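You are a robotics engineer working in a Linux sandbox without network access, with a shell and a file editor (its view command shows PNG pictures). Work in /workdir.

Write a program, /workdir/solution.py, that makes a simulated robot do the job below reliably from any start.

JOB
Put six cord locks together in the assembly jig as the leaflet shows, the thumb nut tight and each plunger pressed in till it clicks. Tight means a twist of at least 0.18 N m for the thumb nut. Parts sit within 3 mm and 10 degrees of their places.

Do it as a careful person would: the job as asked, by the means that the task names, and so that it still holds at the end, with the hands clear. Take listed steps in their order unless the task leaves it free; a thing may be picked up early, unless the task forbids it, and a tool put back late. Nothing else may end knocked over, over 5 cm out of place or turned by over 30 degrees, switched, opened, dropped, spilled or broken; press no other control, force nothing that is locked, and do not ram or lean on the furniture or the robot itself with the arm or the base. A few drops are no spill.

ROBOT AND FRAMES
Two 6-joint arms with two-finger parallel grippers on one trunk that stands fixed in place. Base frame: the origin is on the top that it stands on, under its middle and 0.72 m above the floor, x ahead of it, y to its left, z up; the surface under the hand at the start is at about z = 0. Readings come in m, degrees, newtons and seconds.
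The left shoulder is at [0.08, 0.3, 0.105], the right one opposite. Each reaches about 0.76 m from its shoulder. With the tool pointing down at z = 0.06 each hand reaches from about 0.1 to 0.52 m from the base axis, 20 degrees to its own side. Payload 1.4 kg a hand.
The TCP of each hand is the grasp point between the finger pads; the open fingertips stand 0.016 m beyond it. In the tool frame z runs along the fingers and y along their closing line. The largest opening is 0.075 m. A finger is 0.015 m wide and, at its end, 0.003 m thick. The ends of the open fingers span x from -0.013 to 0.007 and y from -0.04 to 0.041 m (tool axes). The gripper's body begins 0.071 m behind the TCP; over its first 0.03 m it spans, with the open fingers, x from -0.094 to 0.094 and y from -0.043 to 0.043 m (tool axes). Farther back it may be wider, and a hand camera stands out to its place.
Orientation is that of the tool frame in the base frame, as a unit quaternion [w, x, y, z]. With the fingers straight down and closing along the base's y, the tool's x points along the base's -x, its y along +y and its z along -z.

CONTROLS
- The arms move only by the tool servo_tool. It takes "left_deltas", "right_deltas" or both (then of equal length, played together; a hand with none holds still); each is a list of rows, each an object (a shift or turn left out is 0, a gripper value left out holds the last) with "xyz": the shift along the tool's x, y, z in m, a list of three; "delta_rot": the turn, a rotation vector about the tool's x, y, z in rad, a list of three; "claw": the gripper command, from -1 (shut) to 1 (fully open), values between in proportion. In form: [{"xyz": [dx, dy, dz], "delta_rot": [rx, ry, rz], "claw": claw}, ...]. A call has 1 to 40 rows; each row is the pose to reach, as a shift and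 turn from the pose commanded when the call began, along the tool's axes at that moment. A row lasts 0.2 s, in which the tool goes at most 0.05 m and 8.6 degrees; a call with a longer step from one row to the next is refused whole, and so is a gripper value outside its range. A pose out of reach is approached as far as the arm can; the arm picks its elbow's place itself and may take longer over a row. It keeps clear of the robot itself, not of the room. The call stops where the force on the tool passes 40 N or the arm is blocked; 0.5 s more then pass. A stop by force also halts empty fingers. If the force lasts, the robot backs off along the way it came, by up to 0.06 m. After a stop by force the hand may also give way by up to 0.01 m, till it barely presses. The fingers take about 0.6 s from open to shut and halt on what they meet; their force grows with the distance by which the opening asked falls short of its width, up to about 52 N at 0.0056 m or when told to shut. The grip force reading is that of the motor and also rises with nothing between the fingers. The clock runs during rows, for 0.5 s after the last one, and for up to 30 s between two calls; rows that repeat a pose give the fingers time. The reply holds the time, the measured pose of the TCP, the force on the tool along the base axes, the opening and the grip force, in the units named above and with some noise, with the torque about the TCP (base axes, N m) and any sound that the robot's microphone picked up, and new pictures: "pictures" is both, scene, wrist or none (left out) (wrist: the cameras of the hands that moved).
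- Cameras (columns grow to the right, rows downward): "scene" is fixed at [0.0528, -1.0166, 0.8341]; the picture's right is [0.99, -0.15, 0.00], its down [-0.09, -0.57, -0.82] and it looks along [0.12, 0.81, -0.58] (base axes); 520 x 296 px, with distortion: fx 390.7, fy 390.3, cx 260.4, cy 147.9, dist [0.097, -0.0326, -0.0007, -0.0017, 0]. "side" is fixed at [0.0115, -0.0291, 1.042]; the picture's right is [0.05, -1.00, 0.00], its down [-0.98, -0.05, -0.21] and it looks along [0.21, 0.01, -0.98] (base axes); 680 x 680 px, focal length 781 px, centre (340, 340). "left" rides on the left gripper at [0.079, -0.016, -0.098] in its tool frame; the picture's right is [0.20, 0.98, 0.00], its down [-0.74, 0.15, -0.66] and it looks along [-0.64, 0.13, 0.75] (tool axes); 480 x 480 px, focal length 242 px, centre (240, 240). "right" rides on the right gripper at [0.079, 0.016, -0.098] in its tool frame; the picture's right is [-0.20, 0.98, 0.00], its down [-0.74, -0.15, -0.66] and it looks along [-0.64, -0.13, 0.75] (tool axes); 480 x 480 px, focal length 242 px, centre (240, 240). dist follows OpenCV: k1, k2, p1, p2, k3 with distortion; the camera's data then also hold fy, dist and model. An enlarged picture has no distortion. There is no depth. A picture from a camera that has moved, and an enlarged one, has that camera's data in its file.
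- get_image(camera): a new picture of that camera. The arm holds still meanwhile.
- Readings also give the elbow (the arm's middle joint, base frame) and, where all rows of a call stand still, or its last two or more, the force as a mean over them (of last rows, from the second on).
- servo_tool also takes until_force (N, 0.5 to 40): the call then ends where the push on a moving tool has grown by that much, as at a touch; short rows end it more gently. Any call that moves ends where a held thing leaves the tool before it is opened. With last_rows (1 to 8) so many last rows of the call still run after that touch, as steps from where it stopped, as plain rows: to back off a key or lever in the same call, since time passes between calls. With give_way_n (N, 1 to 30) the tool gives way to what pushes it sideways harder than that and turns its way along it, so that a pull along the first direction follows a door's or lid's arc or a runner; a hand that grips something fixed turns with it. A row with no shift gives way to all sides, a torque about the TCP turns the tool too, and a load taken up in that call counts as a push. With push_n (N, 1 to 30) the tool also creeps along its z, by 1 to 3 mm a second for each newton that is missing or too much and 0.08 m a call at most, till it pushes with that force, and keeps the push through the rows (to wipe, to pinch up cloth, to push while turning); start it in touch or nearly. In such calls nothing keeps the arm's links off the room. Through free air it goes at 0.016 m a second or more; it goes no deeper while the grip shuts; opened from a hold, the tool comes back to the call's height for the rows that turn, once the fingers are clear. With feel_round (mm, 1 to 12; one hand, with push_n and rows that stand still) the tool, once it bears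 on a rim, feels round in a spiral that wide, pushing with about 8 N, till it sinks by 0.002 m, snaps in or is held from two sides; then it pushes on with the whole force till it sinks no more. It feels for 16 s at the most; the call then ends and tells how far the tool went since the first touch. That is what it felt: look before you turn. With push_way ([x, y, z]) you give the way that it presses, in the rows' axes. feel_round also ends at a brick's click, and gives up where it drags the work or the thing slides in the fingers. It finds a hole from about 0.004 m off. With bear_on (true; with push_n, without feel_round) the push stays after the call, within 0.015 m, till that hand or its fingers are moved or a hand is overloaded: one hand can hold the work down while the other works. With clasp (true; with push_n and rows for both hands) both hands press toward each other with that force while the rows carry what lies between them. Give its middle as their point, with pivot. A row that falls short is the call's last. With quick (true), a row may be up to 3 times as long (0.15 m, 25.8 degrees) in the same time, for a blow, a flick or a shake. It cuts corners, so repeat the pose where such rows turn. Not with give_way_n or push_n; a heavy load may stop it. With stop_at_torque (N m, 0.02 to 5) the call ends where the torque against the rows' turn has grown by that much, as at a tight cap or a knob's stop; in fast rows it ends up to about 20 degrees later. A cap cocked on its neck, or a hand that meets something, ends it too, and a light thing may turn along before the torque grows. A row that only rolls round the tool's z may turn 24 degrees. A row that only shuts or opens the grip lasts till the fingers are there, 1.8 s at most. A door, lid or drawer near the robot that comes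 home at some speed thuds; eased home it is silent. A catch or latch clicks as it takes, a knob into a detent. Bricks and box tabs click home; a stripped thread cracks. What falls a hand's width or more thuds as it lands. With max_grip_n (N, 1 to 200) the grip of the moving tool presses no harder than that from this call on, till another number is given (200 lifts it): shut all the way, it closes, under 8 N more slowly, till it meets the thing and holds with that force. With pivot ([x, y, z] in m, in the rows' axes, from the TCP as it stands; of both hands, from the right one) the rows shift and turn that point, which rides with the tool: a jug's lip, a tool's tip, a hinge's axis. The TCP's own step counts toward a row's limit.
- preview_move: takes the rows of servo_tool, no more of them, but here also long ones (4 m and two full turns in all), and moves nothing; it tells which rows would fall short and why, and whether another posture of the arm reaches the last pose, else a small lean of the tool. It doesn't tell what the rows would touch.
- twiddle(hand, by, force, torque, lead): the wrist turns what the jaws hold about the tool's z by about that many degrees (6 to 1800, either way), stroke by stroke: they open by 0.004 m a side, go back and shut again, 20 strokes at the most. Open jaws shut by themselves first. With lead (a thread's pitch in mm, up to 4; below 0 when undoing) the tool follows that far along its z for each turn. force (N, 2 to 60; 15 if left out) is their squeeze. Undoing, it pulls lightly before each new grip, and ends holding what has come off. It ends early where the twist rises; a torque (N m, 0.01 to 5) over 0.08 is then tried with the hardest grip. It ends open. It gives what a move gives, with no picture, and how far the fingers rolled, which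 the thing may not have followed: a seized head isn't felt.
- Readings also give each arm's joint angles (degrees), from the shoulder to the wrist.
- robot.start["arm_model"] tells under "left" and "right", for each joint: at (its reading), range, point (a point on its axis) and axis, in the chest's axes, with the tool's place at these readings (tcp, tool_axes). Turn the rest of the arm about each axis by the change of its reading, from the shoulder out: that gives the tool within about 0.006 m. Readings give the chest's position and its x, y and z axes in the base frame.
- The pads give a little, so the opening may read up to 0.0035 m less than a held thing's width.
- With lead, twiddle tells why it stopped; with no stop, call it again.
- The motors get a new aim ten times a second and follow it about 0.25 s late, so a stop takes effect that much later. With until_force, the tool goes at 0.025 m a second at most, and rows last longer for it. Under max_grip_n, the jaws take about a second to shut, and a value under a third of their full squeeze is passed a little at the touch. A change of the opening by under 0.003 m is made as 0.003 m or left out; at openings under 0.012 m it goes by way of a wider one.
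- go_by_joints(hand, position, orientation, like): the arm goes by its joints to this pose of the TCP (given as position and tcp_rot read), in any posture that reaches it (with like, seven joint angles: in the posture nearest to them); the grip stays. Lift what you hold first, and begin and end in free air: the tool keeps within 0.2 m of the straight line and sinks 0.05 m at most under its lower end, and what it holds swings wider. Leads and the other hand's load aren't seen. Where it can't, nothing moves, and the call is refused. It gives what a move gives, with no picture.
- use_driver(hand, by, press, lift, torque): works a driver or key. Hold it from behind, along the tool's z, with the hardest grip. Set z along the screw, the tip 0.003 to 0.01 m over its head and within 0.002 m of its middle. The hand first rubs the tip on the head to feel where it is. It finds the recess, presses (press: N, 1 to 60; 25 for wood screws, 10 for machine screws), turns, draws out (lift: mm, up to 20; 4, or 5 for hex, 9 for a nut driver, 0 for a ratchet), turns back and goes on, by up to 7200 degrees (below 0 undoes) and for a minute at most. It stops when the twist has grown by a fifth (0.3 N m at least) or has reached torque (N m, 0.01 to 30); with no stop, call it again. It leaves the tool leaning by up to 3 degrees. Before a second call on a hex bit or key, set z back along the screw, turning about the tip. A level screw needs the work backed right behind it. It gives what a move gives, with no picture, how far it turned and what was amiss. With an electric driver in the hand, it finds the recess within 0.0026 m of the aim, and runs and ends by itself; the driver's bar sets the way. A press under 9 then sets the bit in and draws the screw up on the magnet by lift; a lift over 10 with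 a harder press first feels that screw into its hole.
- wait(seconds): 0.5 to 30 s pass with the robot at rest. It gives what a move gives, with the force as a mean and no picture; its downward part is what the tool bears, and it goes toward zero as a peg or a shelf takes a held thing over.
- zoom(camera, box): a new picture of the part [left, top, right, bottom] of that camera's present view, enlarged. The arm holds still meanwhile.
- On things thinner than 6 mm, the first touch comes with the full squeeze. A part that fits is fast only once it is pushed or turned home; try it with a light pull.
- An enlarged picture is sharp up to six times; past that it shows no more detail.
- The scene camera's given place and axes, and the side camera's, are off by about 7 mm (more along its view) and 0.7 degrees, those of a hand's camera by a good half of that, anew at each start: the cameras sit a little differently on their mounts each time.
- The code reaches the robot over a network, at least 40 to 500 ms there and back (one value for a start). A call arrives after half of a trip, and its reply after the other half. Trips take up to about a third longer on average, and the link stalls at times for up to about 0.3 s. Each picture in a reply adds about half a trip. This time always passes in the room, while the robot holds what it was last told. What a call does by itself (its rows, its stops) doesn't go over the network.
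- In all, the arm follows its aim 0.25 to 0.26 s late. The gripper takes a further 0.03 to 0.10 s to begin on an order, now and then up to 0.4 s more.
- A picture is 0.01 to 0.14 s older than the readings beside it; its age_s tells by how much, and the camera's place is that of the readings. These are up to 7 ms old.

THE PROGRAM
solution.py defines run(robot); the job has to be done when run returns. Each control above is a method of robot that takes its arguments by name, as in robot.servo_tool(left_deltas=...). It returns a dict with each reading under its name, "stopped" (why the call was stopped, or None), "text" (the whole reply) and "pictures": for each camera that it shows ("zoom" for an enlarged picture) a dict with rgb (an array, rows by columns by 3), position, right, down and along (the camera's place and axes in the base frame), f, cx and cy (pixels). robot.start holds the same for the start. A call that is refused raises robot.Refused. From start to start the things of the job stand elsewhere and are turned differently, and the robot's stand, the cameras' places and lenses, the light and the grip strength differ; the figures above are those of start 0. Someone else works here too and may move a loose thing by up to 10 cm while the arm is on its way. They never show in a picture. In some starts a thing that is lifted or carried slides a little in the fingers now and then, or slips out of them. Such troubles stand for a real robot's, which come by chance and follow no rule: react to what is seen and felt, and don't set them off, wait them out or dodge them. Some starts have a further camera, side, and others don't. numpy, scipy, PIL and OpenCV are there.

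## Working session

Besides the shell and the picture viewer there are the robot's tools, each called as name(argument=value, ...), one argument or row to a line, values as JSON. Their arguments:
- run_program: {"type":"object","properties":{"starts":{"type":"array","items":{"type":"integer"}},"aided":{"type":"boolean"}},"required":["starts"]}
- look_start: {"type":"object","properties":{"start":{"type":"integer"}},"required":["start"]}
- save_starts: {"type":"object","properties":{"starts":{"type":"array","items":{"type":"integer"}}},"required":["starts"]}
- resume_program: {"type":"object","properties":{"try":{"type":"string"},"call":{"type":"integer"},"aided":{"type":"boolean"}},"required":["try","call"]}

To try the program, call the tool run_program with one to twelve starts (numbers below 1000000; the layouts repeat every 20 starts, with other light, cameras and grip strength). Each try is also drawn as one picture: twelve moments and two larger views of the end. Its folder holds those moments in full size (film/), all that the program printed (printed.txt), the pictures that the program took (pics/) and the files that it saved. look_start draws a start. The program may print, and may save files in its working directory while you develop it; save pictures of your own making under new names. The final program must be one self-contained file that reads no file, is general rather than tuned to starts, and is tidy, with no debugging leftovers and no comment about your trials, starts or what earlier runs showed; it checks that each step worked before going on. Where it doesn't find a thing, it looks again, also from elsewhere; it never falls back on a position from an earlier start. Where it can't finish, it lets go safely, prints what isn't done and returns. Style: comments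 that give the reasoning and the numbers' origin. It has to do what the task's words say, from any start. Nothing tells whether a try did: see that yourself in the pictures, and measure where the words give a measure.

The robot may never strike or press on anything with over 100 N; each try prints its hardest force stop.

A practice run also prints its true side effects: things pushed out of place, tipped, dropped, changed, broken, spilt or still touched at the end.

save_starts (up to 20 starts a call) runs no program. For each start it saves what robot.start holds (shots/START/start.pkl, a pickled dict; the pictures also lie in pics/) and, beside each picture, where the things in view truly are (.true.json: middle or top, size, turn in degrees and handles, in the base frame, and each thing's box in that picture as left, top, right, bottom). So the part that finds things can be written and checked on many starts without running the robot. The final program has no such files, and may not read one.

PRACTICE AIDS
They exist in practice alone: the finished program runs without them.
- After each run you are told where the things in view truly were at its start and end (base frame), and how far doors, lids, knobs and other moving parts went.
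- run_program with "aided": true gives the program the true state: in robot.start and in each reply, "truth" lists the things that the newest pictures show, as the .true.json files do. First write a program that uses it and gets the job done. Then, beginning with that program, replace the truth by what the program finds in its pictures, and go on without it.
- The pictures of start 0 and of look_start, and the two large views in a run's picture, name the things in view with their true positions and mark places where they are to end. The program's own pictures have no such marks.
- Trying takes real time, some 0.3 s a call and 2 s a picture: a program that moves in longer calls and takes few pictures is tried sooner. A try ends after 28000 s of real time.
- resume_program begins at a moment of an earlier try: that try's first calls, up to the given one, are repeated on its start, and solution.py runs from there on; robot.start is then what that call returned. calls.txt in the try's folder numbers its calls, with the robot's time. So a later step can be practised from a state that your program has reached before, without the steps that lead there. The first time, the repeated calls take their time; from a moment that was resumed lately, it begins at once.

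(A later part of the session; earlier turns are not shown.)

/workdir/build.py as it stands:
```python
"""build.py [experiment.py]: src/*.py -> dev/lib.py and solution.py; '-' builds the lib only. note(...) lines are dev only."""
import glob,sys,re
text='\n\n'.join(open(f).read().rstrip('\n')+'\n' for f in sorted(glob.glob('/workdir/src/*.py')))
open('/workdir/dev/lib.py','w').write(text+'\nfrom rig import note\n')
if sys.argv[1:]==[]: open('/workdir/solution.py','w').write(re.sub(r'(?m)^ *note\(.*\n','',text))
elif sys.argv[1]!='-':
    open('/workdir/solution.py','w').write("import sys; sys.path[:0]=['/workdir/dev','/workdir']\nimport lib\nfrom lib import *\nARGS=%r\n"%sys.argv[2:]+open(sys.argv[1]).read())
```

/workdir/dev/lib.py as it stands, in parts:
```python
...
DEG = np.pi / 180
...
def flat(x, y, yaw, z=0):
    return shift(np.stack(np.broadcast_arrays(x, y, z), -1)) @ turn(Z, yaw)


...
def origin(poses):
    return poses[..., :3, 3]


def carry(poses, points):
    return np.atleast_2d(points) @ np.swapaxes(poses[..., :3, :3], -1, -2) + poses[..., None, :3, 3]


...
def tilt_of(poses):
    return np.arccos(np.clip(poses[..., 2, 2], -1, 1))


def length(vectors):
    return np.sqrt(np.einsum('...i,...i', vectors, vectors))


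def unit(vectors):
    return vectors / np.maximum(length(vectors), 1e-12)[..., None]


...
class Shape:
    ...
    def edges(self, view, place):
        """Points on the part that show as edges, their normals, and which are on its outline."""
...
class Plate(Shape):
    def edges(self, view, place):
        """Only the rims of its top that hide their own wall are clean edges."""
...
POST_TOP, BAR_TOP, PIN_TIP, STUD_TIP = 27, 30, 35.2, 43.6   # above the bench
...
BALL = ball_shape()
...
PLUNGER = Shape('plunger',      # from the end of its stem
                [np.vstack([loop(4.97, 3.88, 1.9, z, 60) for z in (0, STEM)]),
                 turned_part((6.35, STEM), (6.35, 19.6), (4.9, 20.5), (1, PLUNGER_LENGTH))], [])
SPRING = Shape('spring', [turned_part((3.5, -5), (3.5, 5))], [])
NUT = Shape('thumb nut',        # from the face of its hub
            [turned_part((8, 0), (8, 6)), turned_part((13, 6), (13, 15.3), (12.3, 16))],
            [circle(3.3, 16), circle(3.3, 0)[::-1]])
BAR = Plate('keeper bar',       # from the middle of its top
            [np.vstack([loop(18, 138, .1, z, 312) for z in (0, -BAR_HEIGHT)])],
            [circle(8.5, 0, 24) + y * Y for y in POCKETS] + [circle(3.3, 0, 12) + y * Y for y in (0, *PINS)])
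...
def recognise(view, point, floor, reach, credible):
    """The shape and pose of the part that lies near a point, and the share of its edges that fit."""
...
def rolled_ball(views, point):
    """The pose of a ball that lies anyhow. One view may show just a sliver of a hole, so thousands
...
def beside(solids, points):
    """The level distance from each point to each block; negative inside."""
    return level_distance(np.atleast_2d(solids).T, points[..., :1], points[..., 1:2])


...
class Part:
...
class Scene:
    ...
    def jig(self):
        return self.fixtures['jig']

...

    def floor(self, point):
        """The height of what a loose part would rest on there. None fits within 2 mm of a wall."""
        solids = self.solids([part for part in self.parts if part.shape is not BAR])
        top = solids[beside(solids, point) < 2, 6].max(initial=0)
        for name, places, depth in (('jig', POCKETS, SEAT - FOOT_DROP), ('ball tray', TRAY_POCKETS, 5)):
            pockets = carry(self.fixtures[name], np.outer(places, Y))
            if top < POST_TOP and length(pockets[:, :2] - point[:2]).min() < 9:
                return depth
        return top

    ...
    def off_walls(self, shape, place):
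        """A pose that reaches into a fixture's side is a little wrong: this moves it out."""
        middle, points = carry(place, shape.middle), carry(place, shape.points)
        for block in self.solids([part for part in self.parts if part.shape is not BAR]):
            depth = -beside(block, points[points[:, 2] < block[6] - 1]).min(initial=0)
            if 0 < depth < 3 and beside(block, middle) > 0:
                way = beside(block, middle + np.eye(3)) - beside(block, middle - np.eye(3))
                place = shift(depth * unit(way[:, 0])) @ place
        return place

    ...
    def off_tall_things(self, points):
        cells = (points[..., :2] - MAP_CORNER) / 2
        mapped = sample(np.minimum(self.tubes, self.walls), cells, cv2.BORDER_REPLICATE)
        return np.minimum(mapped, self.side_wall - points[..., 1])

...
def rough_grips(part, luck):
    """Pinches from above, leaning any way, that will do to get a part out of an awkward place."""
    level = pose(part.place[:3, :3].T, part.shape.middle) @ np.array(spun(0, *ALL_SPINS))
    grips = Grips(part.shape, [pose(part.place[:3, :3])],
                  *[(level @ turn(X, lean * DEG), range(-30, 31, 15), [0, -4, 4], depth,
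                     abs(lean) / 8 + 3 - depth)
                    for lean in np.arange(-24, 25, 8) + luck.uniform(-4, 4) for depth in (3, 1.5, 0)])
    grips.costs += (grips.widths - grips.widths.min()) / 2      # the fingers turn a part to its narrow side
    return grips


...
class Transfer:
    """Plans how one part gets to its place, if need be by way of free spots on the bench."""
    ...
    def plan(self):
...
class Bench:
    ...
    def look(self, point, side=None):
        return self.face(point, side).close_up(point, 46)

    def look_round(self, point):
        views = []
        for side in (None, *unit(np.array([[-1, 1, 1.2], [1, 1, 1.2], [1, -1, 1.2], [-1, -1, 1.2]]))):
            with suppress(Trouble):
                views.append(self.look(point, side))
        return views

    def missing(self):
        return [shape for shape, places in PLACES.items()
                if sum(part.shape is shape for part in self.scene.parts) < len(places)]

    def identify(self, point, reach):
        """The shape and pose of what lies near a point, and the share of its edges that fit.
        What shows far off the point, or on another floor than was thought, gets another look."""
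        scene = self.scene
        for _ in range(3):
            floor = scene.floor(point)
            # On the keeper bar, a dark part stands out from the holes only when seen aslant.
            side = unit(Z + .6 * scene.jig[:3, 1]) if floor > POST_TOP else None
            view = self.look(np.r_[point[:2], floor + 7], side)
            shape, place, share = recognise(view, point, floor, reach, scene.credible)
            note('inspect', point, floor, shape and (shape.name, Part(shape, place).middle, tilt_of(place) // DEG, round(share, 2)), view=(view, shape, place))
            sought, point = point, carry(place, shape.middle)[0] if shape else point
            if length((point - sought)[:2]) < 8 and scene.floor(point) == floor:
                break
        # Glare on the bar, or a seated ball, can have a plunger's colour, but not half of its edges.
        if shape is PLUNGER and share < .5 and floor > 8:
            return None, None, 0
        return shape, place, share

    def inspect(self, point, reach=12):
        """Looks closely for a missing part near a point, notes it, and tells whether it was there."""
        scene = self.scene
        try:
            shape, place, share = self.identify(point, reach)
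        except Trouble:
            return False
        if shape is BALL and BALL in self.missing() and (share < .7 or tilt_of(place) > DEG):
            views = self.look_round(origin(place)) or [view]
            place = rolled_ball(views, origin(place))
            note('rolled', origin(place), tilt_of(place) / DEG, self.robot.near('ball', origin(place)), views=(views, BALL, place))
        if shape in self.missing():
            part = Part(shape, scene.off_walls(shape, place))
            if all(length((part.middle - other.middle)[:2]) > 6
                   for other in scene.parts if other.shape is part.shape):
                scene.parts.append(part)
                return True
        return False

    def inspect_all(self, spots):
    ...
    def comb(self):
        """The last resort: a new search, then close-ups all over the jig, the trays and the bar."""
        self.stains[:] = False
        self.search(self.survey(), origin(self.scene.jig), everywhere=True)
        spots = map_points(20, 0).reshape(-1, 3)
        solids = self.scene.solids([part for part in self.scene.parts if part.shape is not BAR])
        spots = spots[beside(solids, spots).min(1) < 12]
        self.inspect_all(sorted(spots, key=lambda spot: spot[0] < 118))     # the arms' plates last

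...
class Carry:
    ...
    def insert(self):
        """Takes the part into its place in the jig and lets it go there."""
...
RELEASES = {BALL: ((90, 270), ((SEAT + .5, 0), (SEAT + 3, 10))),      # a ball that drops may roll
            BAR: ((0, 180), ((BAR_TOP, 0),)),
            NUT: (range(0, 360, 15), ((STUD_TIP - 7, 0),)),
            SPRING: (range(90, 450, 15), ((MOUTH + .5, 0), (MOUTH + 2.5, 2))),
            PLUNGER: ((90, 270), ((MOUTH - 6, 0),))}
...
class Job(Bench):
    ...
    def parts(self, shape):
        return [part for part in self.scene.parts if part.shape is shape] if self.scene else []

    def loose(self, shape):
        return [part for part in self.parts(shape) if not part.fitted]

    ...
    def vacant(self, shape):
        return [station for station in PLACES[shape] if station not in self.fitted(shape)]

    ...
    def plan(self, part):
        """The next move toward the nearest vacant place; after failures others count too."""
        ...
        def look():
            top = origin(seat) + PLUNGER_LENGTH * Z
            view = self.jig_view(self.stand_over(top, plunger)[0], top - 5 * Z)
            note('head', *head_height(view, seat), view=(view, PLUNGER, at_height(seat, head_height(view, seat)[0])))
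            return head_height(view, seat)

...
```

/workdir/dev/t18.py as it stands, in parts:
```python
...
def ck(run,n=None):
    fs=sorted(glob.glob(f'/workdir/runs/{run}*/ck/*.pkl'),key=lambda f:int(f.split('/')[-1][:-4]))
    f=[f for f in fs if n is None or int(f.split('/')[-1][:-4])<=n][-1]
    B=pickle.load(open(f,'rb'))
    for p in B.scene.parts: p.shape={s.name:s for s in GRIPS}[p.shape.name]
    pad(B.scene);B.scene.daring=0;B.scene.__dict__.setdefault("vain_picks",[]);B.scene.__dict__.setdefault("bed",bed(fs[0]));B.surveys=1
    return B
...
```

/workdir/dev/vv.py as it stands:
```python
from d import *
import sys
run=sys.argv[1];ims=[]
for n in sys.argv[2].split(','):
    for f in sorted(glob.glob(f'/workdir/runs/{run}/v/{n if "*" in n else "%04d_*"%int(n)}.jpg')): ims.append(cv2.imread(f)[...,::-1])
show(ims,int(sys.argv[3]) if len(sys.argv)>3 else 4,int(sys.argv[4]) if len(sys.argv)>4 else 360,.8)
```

```bash
cd /workdir && cat src/d_arm.py src/e_view.py; cat exp/full.py | head -120
```

```text
# ---------------------------------------------------------------------------------------------
# One arm: where it truly is, how it moves, what its camera sees
# ---------------------------------------------------------------------------------------------

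class Trouble(Exception):
    """A step did not work; the caller looks again and has another go."""

    def __init__(self, what, gravity=1):
        super().__init__(what)
        self.gravity = gravity      # how much patience it uses up


# What separates the true arm from its readings, as expected values and spreads. In order: the
# foot's tilt and shift, the joints' zeros, their sag per N m of the arm's own weight, the fingers'
# shift from the wrist, and the camera's tilt and shift on its mount.
FOOT, ZEROS, SAG, HAND, MOUNT = slice(0, 6), slice(6, 12), slice(12, 18), slice(18, 21), slice(21, 27)
USUAL_ERRORS = np.r_[np.zeros(12), np.array([0, .045, .04, .5, 1.2, 0]) * DEG, np.zeros(9)]
ERROR_SPREAD = np.r_[[DEG] * 3, [3] * 3, np.array([.5, .6, .6, 2.5, 2.5, 2.5]) * DEG,
                     np.array([.01, .035, .06, .35, .7, .01]) * DEG, [1.5] * 3, [DEG] * 3, 4, 4, 8]
GIVE = np.array([.15, .15, .15, 2.8, 2.8, 2.8]) * DEG   # per N m, from the readings while pressing
YAW_PLAY = .14 * DEG    # the first joint's backlash either way, which no reading shows
# Rough masses (kg) and their places for links 2 to 6; the sag figures take up their scale.
LINK_MASSES = [(1.47, [20, 0, 237]), (.98, [140, 0, 420]), (.47, [300, 0, 375]),
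               (.4, [265, 0, 350]), (.6, [265, 0, 270])]
PARKED = np.array([8, -20, 15, -15, 0, 0]) * DEG
PICTURE = 480       # pixels along each side of a hand camera's picture


def camera_pose(picture):
    axes = Rotation.from_matrix(np.c_[picture['right'], picture['down'], picture['along']])
    return pose(axes.as_matrix(), np.array(picture['position']) * 1000)


def weight_torques(joints):
    links = link_poses(joints)
    torques, load, moment = np.zeros_like(joints), 0, 0
    for k in range(5, 0, -1):
        mass, place = LINK_MASSES[k - 1]
        load, moment = load + mass, moment + mass * carry(links[k], place)[..., 0, :]
        lever = moment - load * carry(links[k], JOINT_POINTS[k])[..., 0, :]
        axis = links[k][..., :3, :3] @ JOINT_AXES[k]
        torques[..., k] = 9.81e-3 * (axis[..., 1] * lever[..., 0] - axis[..., 0] * lever[..., 1])
    return torques


def give_under_push(joints):
    """How far each joint gives way for each newton that pushes the fingertips up. They lie 44 mm
    off the soft wrist's axis, so a plain push down would swing them aside."""
    steps = np.eye(6) * 1e-3
    return GIVE * carry(forward(joints + steps) - forward(joints), TIP * Z)[:, 0, 2]


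class Arm:
    def __init__(self, robot, hand):
        self.robot, self.hand, self.side = robot, hand, SIDE[hand]
        s = self.side
        self.mirror = np.array([s, 1, 1, 1, s, s])
        self.foot = shift([60, 300 * s, 0])
        self.mounts = []                    # the camera's pose on the hand, by each reply with a picture
        self.errors = USUAL_ERRORS.copy()
        self.refused, self.bumps = [], []   # postures that the robot turned down, or was stopped in
        self.lag = np.zeros(3)              # what the short moves since the last long one fell short by
        self.heard_click = False
        picture = robot.start['pictures'][hand]
        self.focal, self.mat = picture['f'], mat_tints(picture['rgb'])
        self.note(robot.start)
        self.aim = self.read    # where the last command would bring a free hand, as read

    # -- true poses from readings, and back --

    def tool_at(self, joints, errors=None):
        errors = self.errors if errors is None else errors
        true = joints + errors[ZEROS] + errors[SAG] * weight_torques(joints)
        return self.foot @ nudge(errors[FOOT]) @ forward(true) @ shift(errors[HAND])

    def joints_for(self, tools):
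        foot, hand = self.foot @ nudge(self.errors[FOOT]), shift(self.errors[HAND])
        true = backward(inverse(foot) @ tools @ inverse(hand)) - self.errors[ZEROS]
        return true - self.errors[SAG] * weight_torques(true)

    def mount(self, errors=None):
        return self.given_mount @ nudge((self.errors if errors is None else errors)[MOUNT])

    @property
    def tool(self):
        return self.tool_at(self.joints)

    def note(self, reply):
        self.reply = reply
        w, x, y, z = reply[self.hand + '_tcp_rot']
        self.read = pose(Rotation.from_quat([x, y, z, w]).as_matrix(),
                         np.array(reply[self.hand + '_position']) * 1000)
        self.joints = backward(inverse(self.foot) @ self.read)
        self.gap = reply[self.hand + '_finger_gap'] * 1000
        self.force = reply[self.hand + '_contact_force'][2]     # upward, and about the upright
        self.twist = reply[self.hand + '_wrist_torque'][2]
        text = reply.get('text', '')
        self.stopped = reply.get('stopped') or 'out of reach' in text
        self.heard_click |= bool(re.search('heard:.*(snap|click)', text))
        if picture := reply.get('pictures', {}).get(self.hand):
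            self.mounts.append(inverse(self.read) @ camera_pose(picture))
            mean = np.mean(self.mounts, 0)      # a single reading is rounded to about 0.2 mm
            self.given_mount = pose(Rotation.from_matrix(mean[:3, :3]).as_matrix(), origin(mean))

    # -- moving --

    def rows(self, path):
        steps = inverse(self.aim) @ self.foot @ forward(path)
        spins = rotation_vector(steps)
        for before, spin in zip(spins, spins[1:]):
            if length(spin - before) > np.pi:       # past half a turn it goes on the same way round
                spin -= 2 * np.pi * unit(spin)
        return [{'xyz': (origin(step) / 1000).tolist(), 'delta_rot': spin.tolist()}
                for step, spin in zip(steps, spins)]

    def servo(self, rows, **options):
        try:
            self.note(self.robot.servo_tool(**{self.hand + '_deltas': rows}, **options))
        except self.robot.Refused as refusal:
            raise Trouble(f'a move was refused: {refusal}') from refusal

    def send(self, path, gap=None, **options):
        """Plays rows of joint angles. The aim follows the command, touching or not."""
        rows = self.rows(path)
        if gap is not None:
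            rows[-1]['claw'] = 2 * gap / WIDEST - 1
        self.servo(rows, **options)
        self.aim = self.read if self.stopped else self.foot @ forward(path[-1])

    def allows(self, path):
        """Near its own body the robot has the last word; what it turns down is remembered."""
        if body_room(self, path).min() > SURELY_CLEAR:
            return True
        path = path[::-(len(path) // 40 + 1)][::-1]
        answer = self.robot.preview_move(**{self.hand + '_deltas': self.rows(path)})['text']
        if short := re.search(r'fall short: row (\d+)', answer):
            self.refused.append(path[int(short[1]) - 1])
        return not short

    def allows_posture(self, joints):
        parked = PARKED * self.mirror
        way = np.vstack([np.linspace(self.joints, parked, 9)[1:], np.linspace(parked, joints, 25)[1:]])
        if body_room(self, joints[None])[0] > SURELY_CLEAR or self.allows(way):
            return True
        self.refused.append(joints)
        return False

    def check_slip(self):
        if 'left the tool' in self.reply['text']:
            raise Trouble(f'a part has slipped out of the {self.hand} hand')

    def follow(self, path, gap=None, **options):
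        """Goes through free air. Calls are kept short, so that none turns by half a turn."""
        pieces = np.array_split(path, (len(path) + 19) // 20)
        self.lag = np.zeros(3)
        for piece in pieces:
            came = np.vstack([self.joints, piece])
            self.send(piece, **(dict(options, gap=gap) if piece is pieces[-1] else {}))
            self.check_slip()
            if self.stopped or length(origin(self.aim) - origin(self.read)) > 12:
                self.bumps.append(self.joints)
                aimed = backward(inverse(self.foot) @ self.aim)
                note('held', origin(self.aim) - origin(self.read), self.reply['text'][:300])
                self.send(came[abs(came[1:] - aimed).max(1).argmin()::-1])
                self.aim = self.read
                raise Trouble(f'the {self.hand} arm was held up', 3)
            self.aim = self.read

    def reach(self, tool, gap=None, step=12):
        """A short straight move. It goes by the difference from the reading, so that it also takes
        out what the soft joints have left undone. If that adds up, the hand is pressing on something.
        A lift is given more leeway, since a stretched arm overshoots by up to 7 mm."""
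        change, leeway = inverse(self.tool) @ tool, 12 if (tool - self.tool)[2, 3] > 10 else 6
        count = 1 + int(max(length(origin(change)) / step, length(rotation_vector(change)) / (6 * DEG)))
        path = self.joints_for(between(self.tool, tool, count))
        if joint_room(path).min() < -DEG or not self.allows(path):
            raise Trouble(f"the {self.hand} arm can't get there")
        self.send(path, gap)
        self.check_slip()
        self.lag += origin(self.aim) - origin(self.read)
        self.aim = self.read
        note('lag', self.lag)
        if self.stopped or length(self.lag) > leeway:
            if not self.stopped:
                self.aim = shift(self.lag) @ self.read
            self.lag = np.zeros(3)
            raise Trouble(f'something is in the way of the {self.hand} hand')

    def ease(self):
        """Stops pressing."""
        self.aim, self.lag = shift(self.lag) @ self.read, np.zeros(3)
        self.send(self.joints[None])

    def close_in(self, tool, attempt):
        """Each new aim scatters the hand by half a millimetre, so later corrections go part way."""
        self.reach(between(self.tool, tool, min(attempt + 1, 2))[0])

    def settle(self, tool, within):
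        for attempt in range(5):
            if length(origin(self.tool) - origin(tool)) > within:
                self.close_in(tool, attempt)

    def set_fingers(self, gap, squeeze=200):
        self.servo([{'claw': 2 * gap / WIDEST - 1}], max_grip_n=squeeze)

    def view(self, box=None):
        """A new picture, or an enlarged part of one."""
        if box is None:
            return View(self, self.robot.get_image(camera=self.hand)['pictures'][self.hand])
        return View(self, self.robot.zoom(camera=self.hand, box=box)['pictures']['zoom'])

    def close_up(self, point, across=0):
        """An enlarged picture (six times at most) that shows so many mm around a point."""
        x, y, z = carry(inverse(self.tool @ self.mount()), point)[0]
        size = int(np.clip(across * self.focal * length(np.array([x, y, z])) / z ** 2, PICTURE / 6, PICTURE))
        left, top = np.clip(self.focal * np.array([x, y]) / z + (PICTURE - size) / 2, 0, PICTURE - size)
        return self.view(box=[int(left), int(top), int(left) + size, int(top) + size])


def joint_steps(first, last):
    """Rows from one posture to another, eased at both ends and within 50 mm and 8.6 degrees."""
    tools = forward(np.linspace(first, last, 13))
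    shifted = length(np.diff(origin(tools), axis=0)).max() / 45
    turned = length(rotation_vector(inverse(tools[:-1]) @ tools[1:])).max() / (7.8 * DEG)
    speeds = np.r_[.2, .5, np.ones(int(12 * max(shifted, turned))), .5, .2, .05]
    return first + np.cumsum(speeds)[:, None] / speeds.sum() * (last - first)
# ---------------------------------------------------------------------------------------------
# Pictures
# ---------------------------------------------------------------------------------------------

DIM = np.log(40)    # darker pixels have no colour to go by


def smooth(image, sigma):
    return cv2.GaussianBlur(image.astype(np.float32), (0, 0), sigma)


def tints_of(rgb, sigma):
    """Red over green, blue over green, and green, as logarithms. Black counts as the mat's colour."""
    logs = np.log(smooth(rgb, sigma) + np.float32([3.9, 5, 4.4]))
    return np.dstack([logs[..., ::2] - logs[..., 1:2], logs[..., 1]])


def mat_tints(rgb):
    """How the green mat looks to one camera. A colour cast trades red for blue and keeps their sum."""
    tints = tints_of(np.asarray(rgb), 2)
    red, blue, light = cv2.split(tints)
    return np.median(tints[(abs(red + blue + .41) < .17) & (abs(red - blue + .11) < .45) & (light > DIM)], 0)


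def ramp(values, none, full):
    return np.clip((values - none) / (full - none), 0, 1)


def disc(radius):
    return cv2.getStructuringElement(cv2.MORPH_ELLIPSE, (2 * int(radius) + 1,) * 2)


def sample(image, pixels, border=cv2.BORDER_CONSTANT):
    """The image's values at any array of (column, row); zero outside it."""
    count = pixels.size // 2
    table = np.zeros((count // 512 + 1, 512, 2), np.float32)    # remap wants a small picture
    table.reshape(-1, 2)[:count] = np.clip(pixels.reshape(-1, 2), -9, 9000)
    values = cv2.remap(np.asarray(image, np.float32), table, None, cv2.INTER_LINEAR, borderMode=border)
    return values.reshape((-1,) + image.shape[2:])[:count].reshape(pixels.shape[:-1] + image.shape[2:])


def steepest_rise(image, pixels, normals, reach):
    """Along each normal, within reach: how far off the image rises fastest, and how fast."""
    offsets = np.arange(-reach - 2.5, reach + 2.6, .5)
    profiles = sample(image, pixels[:, None] + normals[:, None] * offsets[:, None])
    slopes = 2 * gaussian_filter1d(profiles, 1.5, order=1, axis=1)[:, 4:-4]
    best = slopes[:, 1:-1].argmax(1) + 1
    before, peak, after = (slopes[np.arange(len(best)), best + k] for k in (-1, 0, 1))
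    summit = np.clip(.25 * (before - after) / np.minimum(before - 2 * peak + after, -1e-9), -.5, .5)
    return offsets[4 + best] + summit, peak * (peak >= np.maximum(before, after))


def solve(misfits, start, expected, spread, rounds=3):
    """Least squares with a prior. Misfits come in units of their noise; large ones count less."""
    steps = np.diag(spread) * 1e-3
    misfit = misfits(start)
    slopes = np.array([misfits(start + step) - misfit for step in steps]).T / 1e-3
    change = np.zeros(len(start))
    for _ in range(rounds):
        weighted = slopes.T / (1 + (misfit + slopes @ change) ** 2 / 4)
        change = -np.linalg.solve(weighted @ slopes + np.eye(len(start)),
                                  weighted @ misfit + (start - expected) / spread)
    return start + change * spread


class View:
    """A picture of a hand camera, with the posture in which it was taken."""

    def __init__(self, arm, picture):
        self.arm, self.gap, self.mat = arm, arm.gap, arm.mat
        self.rgb = np.ascontiguousarray(picture['rgb'], np.uint8)
        self.focal, self.centre = picture['f'], np.array([picture['cx'], picture['cy']]) - .5
        self.given = camera_pose(picture)
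        self.place()

    def place(self, yaw_play=0):
        self.joints = backward(inverse(self.arm.foot) @ self.given @ inverse(self.arm.given_mount))
        self.tool = self.arm.tool_at(self.joints + np.r_[yaw_play, np.zeros(5)])
        self.camera = self.tool @ self.arm.mount()

    def pixels(self, points):
        seen = (points - origin(self.camera)) @ self.camera[:3, :3]
        return self.focal * seen[..., :2] / np.maximum(seen[..., 2:], 5) + self.centre

    def scale(self, points):
        """Pixels per mm at these points."""
        return self.focal / np.maximum((points - origin(self.camera)) @ self.camera[:3, 2], 5)

    def normals(self, points, tangents):
        """In the picture: to the right of the way along an edge, outward for anticlockwise rims."""
        along = unit(self.pixels(points + tangents * .1) - self.pixels(points))
        return np.stack([-along[..., 1], along[..., 0]], -1)

    def open_part(self, margin):
        """1 where the picture shows the room, 0 within so many mm of the camera's own hand."""
        mask = np.zeros(self.rgb.shape[:2], np.uint8)
        mask[3:-3, 3:-3] = 1
        balls = np.vstack([fingers(self.gap), palm() + [0, 0, 0, 2]])
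        centres = carry(self.tool, balls[:, :3])
        sight = unit(centres - origin(self.camera))
        across = unit(np.cross(sight, self.camera[:3, 0]))
        angles = np.arange(12)[:, None, None] * 30 * DEG
        rims = np.cos(angles) * across + np.sin(angles) * np.cross(sight, across)
        for outline in self.pixels(centres + rims * (balls[:, 3:] + margin)).swapaxes(0, 1):
            cv2.fillConvexPoly(mask, outline.round().astype(np.int32), 0)
        return mask

    def tints(self, sigma=.7):
        """Redness, blueness and brightness, all as logarithms and relative to the bench mat."""
        tints = tints_of(self.rgb, sigma)
        few = tints[::4, ::4].reshape(-1, 3)
        mat = few[(abs(few - self.mat)[:, :2] < .125).all(1) & (few[:, 2] > DIM)]
        return cv2.split(tints - (np.median(mat, 0) if len(mat) > 200 else self.mat))
from rig import *
import resource,traceback
def run(robot):
    t0=time.time();lib.print=lambda s:None if s.startswith('Having') else print(s[:300])
    if ARGS:
        B=load(robot,ARGS[0],int(ARGS[1]));lib.Job,J=(lambda r:B),lib.Job;do=B.do
        def do2(): lib.Job=J;del B.do;do()
        B.do=do2
        if len(ARGS)>2: B.robot.n=int(ARGS[2]);STOP[0]=int(ARGS[3])
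    try: lib.run(B.robot if ARGS else Spy(robot))
    except Exception as e: print('ABORT',repr(e));open('log.txt','a').write(traceback.format_exc() if 'time cap' not in repr(e) else '')
    print('troubles %d real %.0f cpu %.0f'%(len(NT),time.time()-t0,time.process_time()))
```

```bash
cd /workdir && sed -n '1758,1780p' runs/057_start5042/calls.txt | cut -c1-200; cat dev/t18.py; cat dev/t82.py
```

```text
1758 2926.7 s servo_tool
1759 2926.8 s zoom
1760 2929.2 s servo_tool
1761 2929.3 s zoom
1762 2930.5 s zoom
1763 2933.6 s servo_tool
1764 2933.7 s zoom
1765 2934.5 s zoom
1766 2937.2 s servo_tool
1767 2937.3 s zoom
1768 2937.5 s zoom
1769 2937.9 s zoom
1770 2940.1 s servo_tool
1771 2940.2 s zoom
1772 2942.6 s servo_tool
1773 2942.7 s zoom
1774 2944.0 s zoom
1775 2946.4 s servo_tool
1776 2946.5 s zoom
1777 2947.2 s zoom
1778 2949.7 s servo_tool
1779 2949.8 s zoom
1780 2950.4 s zoom
from d import *
def ck(run,n=None):
    fs=sorted(glob.glob(f'/workdir/runs/{run}*/ck/*.pkl'),key=lambda f:int(f.split('/')[-1][:-4]))
    f=[f for f in fs if n is None or int(f.split('/')[-1][:-4])<=n][-1]
    B=pickle.load(open(f,'rb'))
    for p in B.scene.parts: p.shape={s.name:s for s in GRIPS}[p.shape.name]
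    pad(B.scene);B.scene.daring=0;B.scene.__dict__.setdefault("vain_picks",[]);B.scene.__dict__.setdefault("bed",bed(fs[0]));B.surveys=1
    return B
def bed(f):
    P=[p for p in pickle.load(open(f,'rb')).scene.parts if p.shape.name=='keeper bar'][0].place
    return flat(*P[:2,3],yaw_of(P))
from t18 import *
lib.note=lambda *a,**k:None
for run,n in (('056_start5040',469),('056_start5040',542),('056_start5042',370),('056_start5042',451),('056_start5045',416),('056_start5048',377)):
    B=ck(run,n);S=B.scene;part=B.loose(BAR)[0];jig,(yaws,heights)=S.jig,RELEASES[BAR]
    goals=[(jig@flat(0,0,yaw*DEG,z),c) for yaw in yaws for z,c in heights]
    T=Transfer(S,B.arms,part,goals,B.luck);t=time.time()
    print(run,n,part.middle,S.hides_balls(part),carry(part.place,BAR.points)[:,2].min(),[int(np.isfinite(T.pick_cost(a,part.place,slice(None))).sum()) for a in B.arms])
    try: m=T.plan();print('  ',S.daring,m.cost,m.last,m.arm.hand,m.width,origin(m.grip),time.time()-t)
    except Trouble as e: print('  ',e)
print(FIXTURES)
```

```bash
cd /workdir && cat lg; grep -n -E '^(176[0-9]|177[0-9]) ' runs/057_start5042/log.txt | cut -c1-200; cd dev; python3 vv.py 057_start5042 '1762,1763,1765,1766,1768,1769,1770,1774,1775' 3 400
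```

```text
#!/bin/sh
# lg RUN FROM TO [grep -v pattern]
sed 's/np.float64//;s/array//;s/  */ /g;s/\[ /[/g' /workdir/runs/$1/log.txt | awk -v a=$2 -v b=$3 '$1+0>=a && $1+0<=b' | grep -v "inspect.*None$\| ck " | grep -v "${4:-zzzz}" | cut -c1-${W:-130}
802:1761 inspect [250. 100.   0.] 30.00 None
803:1762 inspect [270. 100.   0.] 30.00 ('thumb nut', array([281.93,  98.22,  38.  ]), np.float64(0.0), np.float64(0.74))
804:1764 inspect [281.93  98.22  38.  ] 30.00 None
805:1765 inspect [290. 100.   0.] 16.00 None
806:1767 inspect [330. 100.   0.] 0.00 None
807:1768 inspect [350. 100.   0.] 9.00 None
808:1769 inspect [370. 100.   0.] 9.00 None
809:1771 inspect [230. 120.   0.] 0.00 None
810:1773 inspect [250. 120.   0.] 30.00 None
811:1774 inspect [270. 120.   0.] 30.00 ('thumb nut', array([280.32, 102.97,  43.01]), np.float64(89.0), np.float64(0.41))
812:1776 inspect [280.32 102.97  43.01] 30.00 None
813:1777 inspect [290. 120.   0.] 16.00 ('spring', array([292.71, 128.67,  21.  ]), np.float64(0.0), 0.7)
814:1779 inspect [292.71 128.67  21.  ] 0.00 ('spring', array([293.41, 119.29,   5.  ]), np.float64(0.0), 0.7)
```

View /workdir/v/a.png

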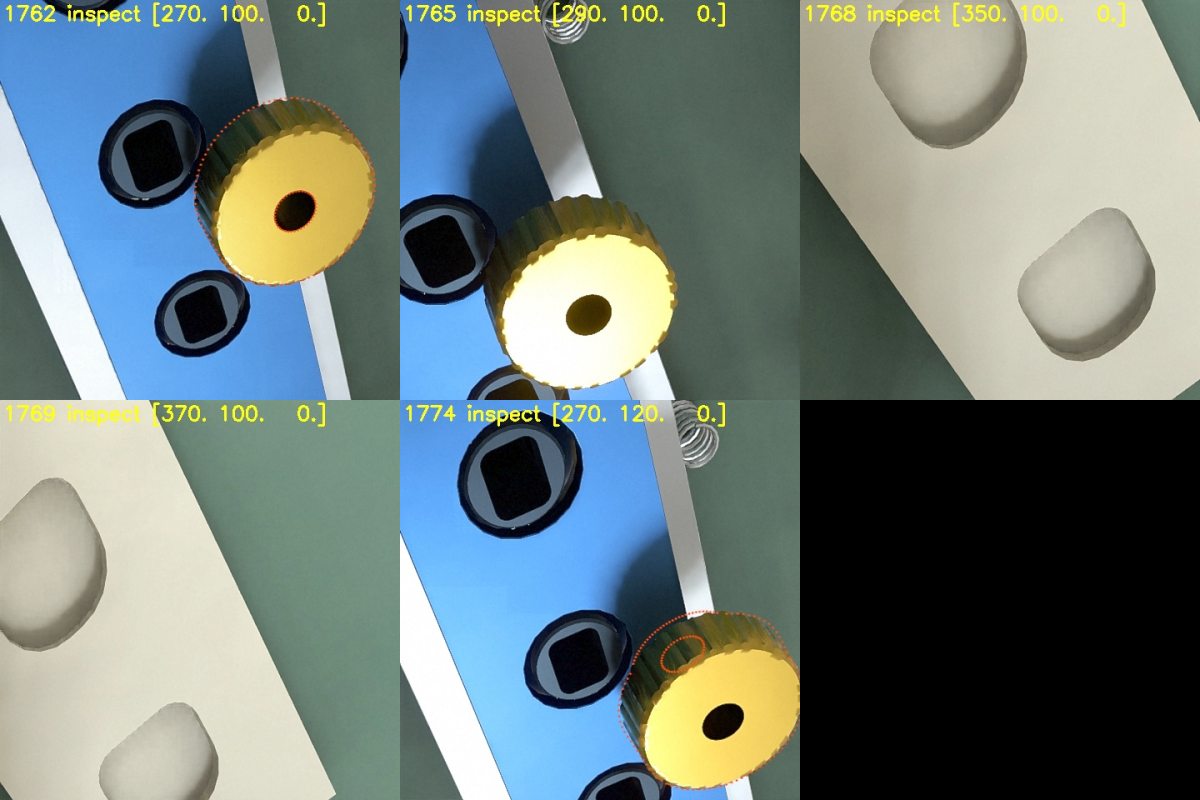

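```bash
cd /workdir && cp -r src src_bak_057 && python3 - <<'E'
import sys; sys.path.insert(0,'dev'); from ed import sub,cut
sub('k_','''        scene = self.scene
        for _ in range(3):
            floor = scene.floor(point)
            # On the keeper bar, a dark part stands out from the holes only when seen aslant.
            side = unit(Z + .6 * scene.jig[:3, 1]) if floor > POST_TOP else None
            view = self.look(np.r_[point[:2], floor + 7], side)
            shape, place, share = recognise(view, point, floor, reach, scene.credible)
''','''        scene, found = self.scene, (None, None, 0)
        for _ in range(3):
            floor = scene.floor(point)
            # On the keeper bar, a dark part stands out from the holes only when seen aslant.
            side = unit(Z + .6 * scene.jig[:3, 1]) if floor > POST_TOP else None
            try:
                view = self.look(np.r_[point[:2], floor + 7], side)
            except Trouble:
                break
            shape, place, share = recognise(view, point, floor, reach, scene.credible)
''')
sub('k_','''            sought, point = point, carry(place, shape.middle)[0] if shape else point
            if length((point - sought)[:2]) < 8 and scene.floor(point) == floor:
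                break
        # Glare on the bar, or a seated ball, can have a plunger's colour, but not half of its edges.
        if shape is PLUNGER and share < .5 and floor > 8:
            return None, None, 0
        return shape, place, share
''','''            # Glare on the bar, or a seated ball, can have a plunger's colour, but not half of its edges.
            if shape and not (shape is PLUNGER and share < .5 and floor > 8):
                found = shape, place, share
            sought, point = point, carry(place, shape.middle)[0] if shape else point
            if length((point - sought)[:2]) < 8 and scene.floor(point) == floor:
                break
        return found
''')
sub('k_','''        try:
            shape, place, share = self.identify(point, reach)
        except Trouble:
            return False
        if shape is BALL and BALL in self.missing() and (share < .7 or tilt_of(place) > DEG):
            views = self.look_round(origin(place)) or [view]
            place = rolled_ball(views, origin(place))
''','''        shape, place, share = self.identify(point, reach)
        if shape not in self.missing():
            return False
        if shape is BALL and (share < .7 or tilt_of(place) > DEG) and (views := self.look_round(origin(place))):
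            place = rolled_ball(views, origin(place))
''')
sub('k_','''        if shape in self.missing():
            part = Part(shape, scene.off_walls(shape, place))
            if all(length((part.middle - other.middle)[:2]) > 6
                   for other in scene.parts if other.shape is part.shape):
                scene.parts.append(part)
                return True
        return False
''','''        part = Part(shape, scene.off_walls(shape, place))
        if any(other.shape is shape and length((part.middle - other.middle)[:2]) < 6 for other in scene.parts):
            return False
        scene.parts.append(part)
        return True
''')
sub('k_','''        solids = self.scene.solids([part for part in self.scene.parts if part.shape is not BAR])
        spots = spots[beside(solids, spots).min(1) < 12]
''','''        spots = spots[beside(self.scene.ledges(), spots).min(1) < 12]
''')
sub('i_','''    def floor(self, point):
        """The height of what a loose part would rest on there. None fits within 2 mm of a wall."""
        solids = self.solids([part for part in self.parts if part.shape is not BAR])
''','''    def ledges(self):
        """The solids that a stray part can come to rest on or against."""
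        return self.solids([part for part in self.parts
                            if not (part.shape is BAR or part.shape is NUT and part.fast)])

    def floor(self, point):
        """The height of what a loose part would rest on there. None fits within 2 mm of a wall."""
        solids = self.ledges()
''')
sub('i_','''        for block in self.solids([part for part in self.parts if part.shape is not BAR]):''','''        for block in self.ledges():''')
E
python3 build.py - ; awk 'length>110' dev/lib.py | grep -v 'note(' ; cat > dev/t83.py <<'E'
from t18 import *
lib.note=lambda *a,**k:None
B=ck('057_start5048',1150);S=B.scene
for part in B.loose(SPRING):
    print(part.middle,tilt_of(part.place)/DEG,part.place[:3,2],S.off_tall_things(part.middle))
    if part.middle[0]<500: continue
    jig,(yaws,heights)=S.jig,RELEASES[SPRING]
    goals=[(jig@flat(0,B.vacant(SPRING)[0],yaw*DEG,z),c) for yaw in yaws for z,c in heights]
    T=Transfer(S,B.arms,part,goals,B.luck);t=time.time()
    try: m=T.plan();print('  ',S.daring,m.cost,m.last,m.arm.hand,m.width,(part.place@m.grip)[:3,2],time.time()-t)
    except Trouble as e: print('  ',e,time.time()-t)
E
cd dev && python3 t83.py; cd ..; W=150 ./lg 057_start5048 1090 1200 'lag\|line'
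```

```text
        if shape is BALL and (share < .7 or tilt_of(place) > DEG) and (views := self.look_round(origin(place))):
        if any(other.shape is shape and length((part.middle - other.middle)[:2]) < 6 for other in scene.parts):
[541.1   25.13   3.5 ] 90.0 [0. 1. 0.] 2.875
   no hand can get at the spring 0.2734413146972656
1094 hold 6.20 0.73 [-0.23 0.32 -0.04] [-0. -0. 0.]
1099 at [0.35 -0.55 -1.45] -1.20
1104 socket 0.27
1106 inspect [540.75 24.57 3.5 ] 0.00 ('spring', ([538.55, 27.03, 3.5 ]), (89.0), 0.7)
1106 TROUBLE no hand can get at the spring
1106 move spring [497.07 -188.52 5. ] 6.15 right True [0. 0. 1.]
1111 track 0.91 0.70 [-0.12 1.49 0.1 ]
1113 track 0.91 0.70 [0.11 -0.34 -0.02]
1115 track 0.89 0.70 [0.02 -1.12 -0.08]
1117 track 0.88 0.70 [0.54 -0.59 -0.05]
1122 track 0.90 0.70 [-0.21 0.65 0.06]
1122 down [0.28 -0.5 -0.59]
1126 hold 6.20 0.57 [-0.28 -0.36 -0.03] [-0. 0. -0.]
1139 at [-0.55 -1.41 -0.7 ] 2.10
1145 socket 0.21
1147 inspect [538.55 27.03 3.5 ] 0.00 ('spring', ([541.1 , 25.13, 3.5 ]), (89.0), 0.7)
1147 TROUBLE no hand can get at the spring
1148 inspect [541.1 25.13 3.5 ] 0.00 ('spring', ([541.1 , 25.13, 3.5 ]), (89.0), 0.7)
1148 TROUBLE no hand can get at the spring
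1149 inspect [541.1 25.13 3.5 ] 0.00 ('spring', ([541.1 , 25.13, 3.5 ]), (89.0), 0.7)
1149 TROUBLE no hand can get at the spring
1150 inspect [541.1 25.13 3.5 ] 0.00 ('spring', ([541.1 , 25.13, 3.5 ]), (89.0), 0.7)
1150 TROUBLE no hand can get at the spring
1151 inspect [541.1 25.13 3.5 ] 0.00 ('spring', ([541.1 , 25.13, 3.5 ]), (89.0), 0.7)
1151 TROUBLE no hand can get at the spring
1152 inspect [541.1 25.13 3.5 ] 0.00 ('spring', ([541.1 , 25.13, 3.5 ]), (89.0), 0.7)
1152 TROUBLE no hand can get at the spring
1153 inspect [541.1 25.13 3.5 ] 0.00 ('spring', ([541.1 , 25.13, 3.5 ]), (89.0), 0.7)
1153 TROUBLE no hand can get at the spring
1154 inspect [541.1 25.13 3.5 ] 0.00 ('spring', ([541.1 , 25.13, 3.5 ]), (89.0), 0.7)
1154 TROUBLE no hand can get at the spring
1155 inspect [541.1 25.13 3.5 ] 0.00 ('spring', ([541.1 , 25.13, 3.5 ]), (89.0), 0.7)
1155 TROUBLE no hand can get at the spring
1156 inspect [541.1 25.13 3.5 ] 0.00 ('spring', ([541.1 , 25.13, 3.5 ]), (89.0), 0.7)
1156 TROUBLE no hand can get at the spring
1157 inspect [541.1 25.13 3.5 ] 0.00 ('spring', ([541.1 , 25.13, 3.5 ]), (89.0), 0.7)
1157 TROUBLE no hand can get at the spring
1158 inspect [541.1 25.13 3.5 ] 0.00 ('spring', ([541.1 , 25.13, 3.5 ]), (89.0), 0.7)
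1158 TROUBLE no hand can get at the spring
1159 inspect [541.1 25.13 3.5 ] 0.00 ('spring', ([541.1 , 25.13, 3.5 ]), (89.0), 0.7)
1159 TROUBLE no hand can get at the spring
```

```bash
cd /workdir && cat src/c_body.py | sed -n 1,60p; python3 - <<'E'
import sys; sys.path.insert(0,'dev'); from ed import sub,cut
sub('j_','range(-30, 31, 15), [0, -4, 4], depth,','range(-45, 46, 15), [0, -4, 4], depth,')
sub('k_','''        if shape is BALL and (share < .7 or tilt_of(place) > DEG) and (views := self.look_round(origin(place))):
''','''        rolled = shape is BALL and (share < .7 or tilt_of(place) > DEG)
        if rolled and (views := self.look_round(origin(place))):
''')
sub('k_','''        if any(other.shape is shape and length((part.middle - other.middle)[:2]) < 6 for other in scene.parts):
''','''        if any(length((part.middle - known.middle)[:2]) < 6 for known in scene.parts if known.shape is shape):
''')
E
python3 build.py - ; awk 'length>110' dev/lib.py | grep -v 'note(' ;cd dev; python3 t83.py
```

```text
# ---------------------------------------------------------------------------------------------
# The robot's shape, as balls (x, y, z, radius) that were laid over enlarged pictures of it
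# ---------------------------------------------------------------------------------------------

TIP = 16            # the fingertips stand this far beyond the TCP
TIP_HALF = 6.5      # half the width of a finger's end
WIDEST = 75


def beads(first, last, radius):
    """A row of overlapping balls."""
    count = int(length(np.subtract(last, first)) / max(1.3 * radius, 2.5)) + 2
    return np.c_[np.linspace(first, last, count), np.full(count, radius)]


def moved(poses, balls):
    centres = carry(poses, balls[:, :3])
    return np.concatenate([centres, np.broadcast_to(balls[:, 3:], centres.shape[:-1] + (1,))], -1)


def separation(some, others):
    """The narrowest gap between two sets of balls."""
    apart = length(some[..., :, None, :3] - others[..., None, :, :3])
    return (apart - some[..., :, None, 3] - others[..., None, :, 3]).min((-1, -2))


def finger_shape():
    """A wedge: straight on the camera's side, slanting at 43 degrees to a heel on the other."""
    rows = []
    for back in (1.4, 3.5, 6, 9, 12, 16, 20, 25, 31, 38, 47, 56, 66):
        radius = np.interp(back, [0, 23, 66], [1.4, 3.3, 13])
        heel = -TIP_HALF - back * np.tan(43 * DEG) + 1.37 * radius
        rows.append(beads([TIP_HALF - radius, radius, TIP - back], [heel, radius, TIP - back],
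                          radius))
    return np.vstack(rows + [beads([-95, 6, -54], [-95, 18, -54], 6)])


FINGER = finger_shape()
UPPER_ARM = np.vstack([beads([0, 0, 0], [0, 0, 45], 48), beads([20, 0, 105], [20, 0, 369], 42)])
FOREARM = beads([45, 0, 415], [265, 0, 429], 40)
WRIST = beads([265, 0, 355], [312, 0, 355], 40)


def fingers(gap):
    one = FINGER + [0, gap / 2, 0, 0]
    return np.vstack([one, one * [1, -1, 1, 1]])


def palm():
    slides = [beads([x, -32, -70], [x, 32, -70], 21) for x in (-80, -56, -32, -8)]
    return np.vstack(slides + [beads([-44, 0, -105], [-44, 0, -166], 35)])


def camera_stalk(side):
    return np.vstack([beads([-10, 0, -115], [70, -15 * side, -112], 9), [88, -17 * side, -108, 21]])
[541.1   25.13   3.5 ] 90.0 [0. 1. 0.] 2.875
   18 28.379758509438037 False right 10.0 [ 0.71  0.03 -0.71] 0.44121575355529785
```

```bash
cd /workdir && python3 - <<'E'
import sys; sys.path.insert(0,'dev'); from ed import sub,cut
sub('i_','''        gaps = np.min([tubes, stands, mast, self.side_wall - y - radius, 6 * (low - radius / 6)], 0)
''','''        wall = self.side_wall - y - radius + self.daring / 2
        gaps = np.min([tubes, stands, mast, wall, 6 * (low - radius / 6)], 0)
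''')
E
python3 build.py exp/full.py; du -sh runs/* | sort -h | tail -3; for r in runs/04* runs/05[0-6]*; do rm -rf $r/pics $r/v $r/film; done; df -h . | tail -1; ls runs/057_start5042
```

```text
1021M	runs/057_start5119
1.1G	runs/056_start5042
1.1G	runs/057_start5042
/dev/vda        252G   26G   56G  32% /
calls.txt
ck
film
film.png
log.txt
pics
printed.txt
replies.txt
s.pkl
solution.py
v
```

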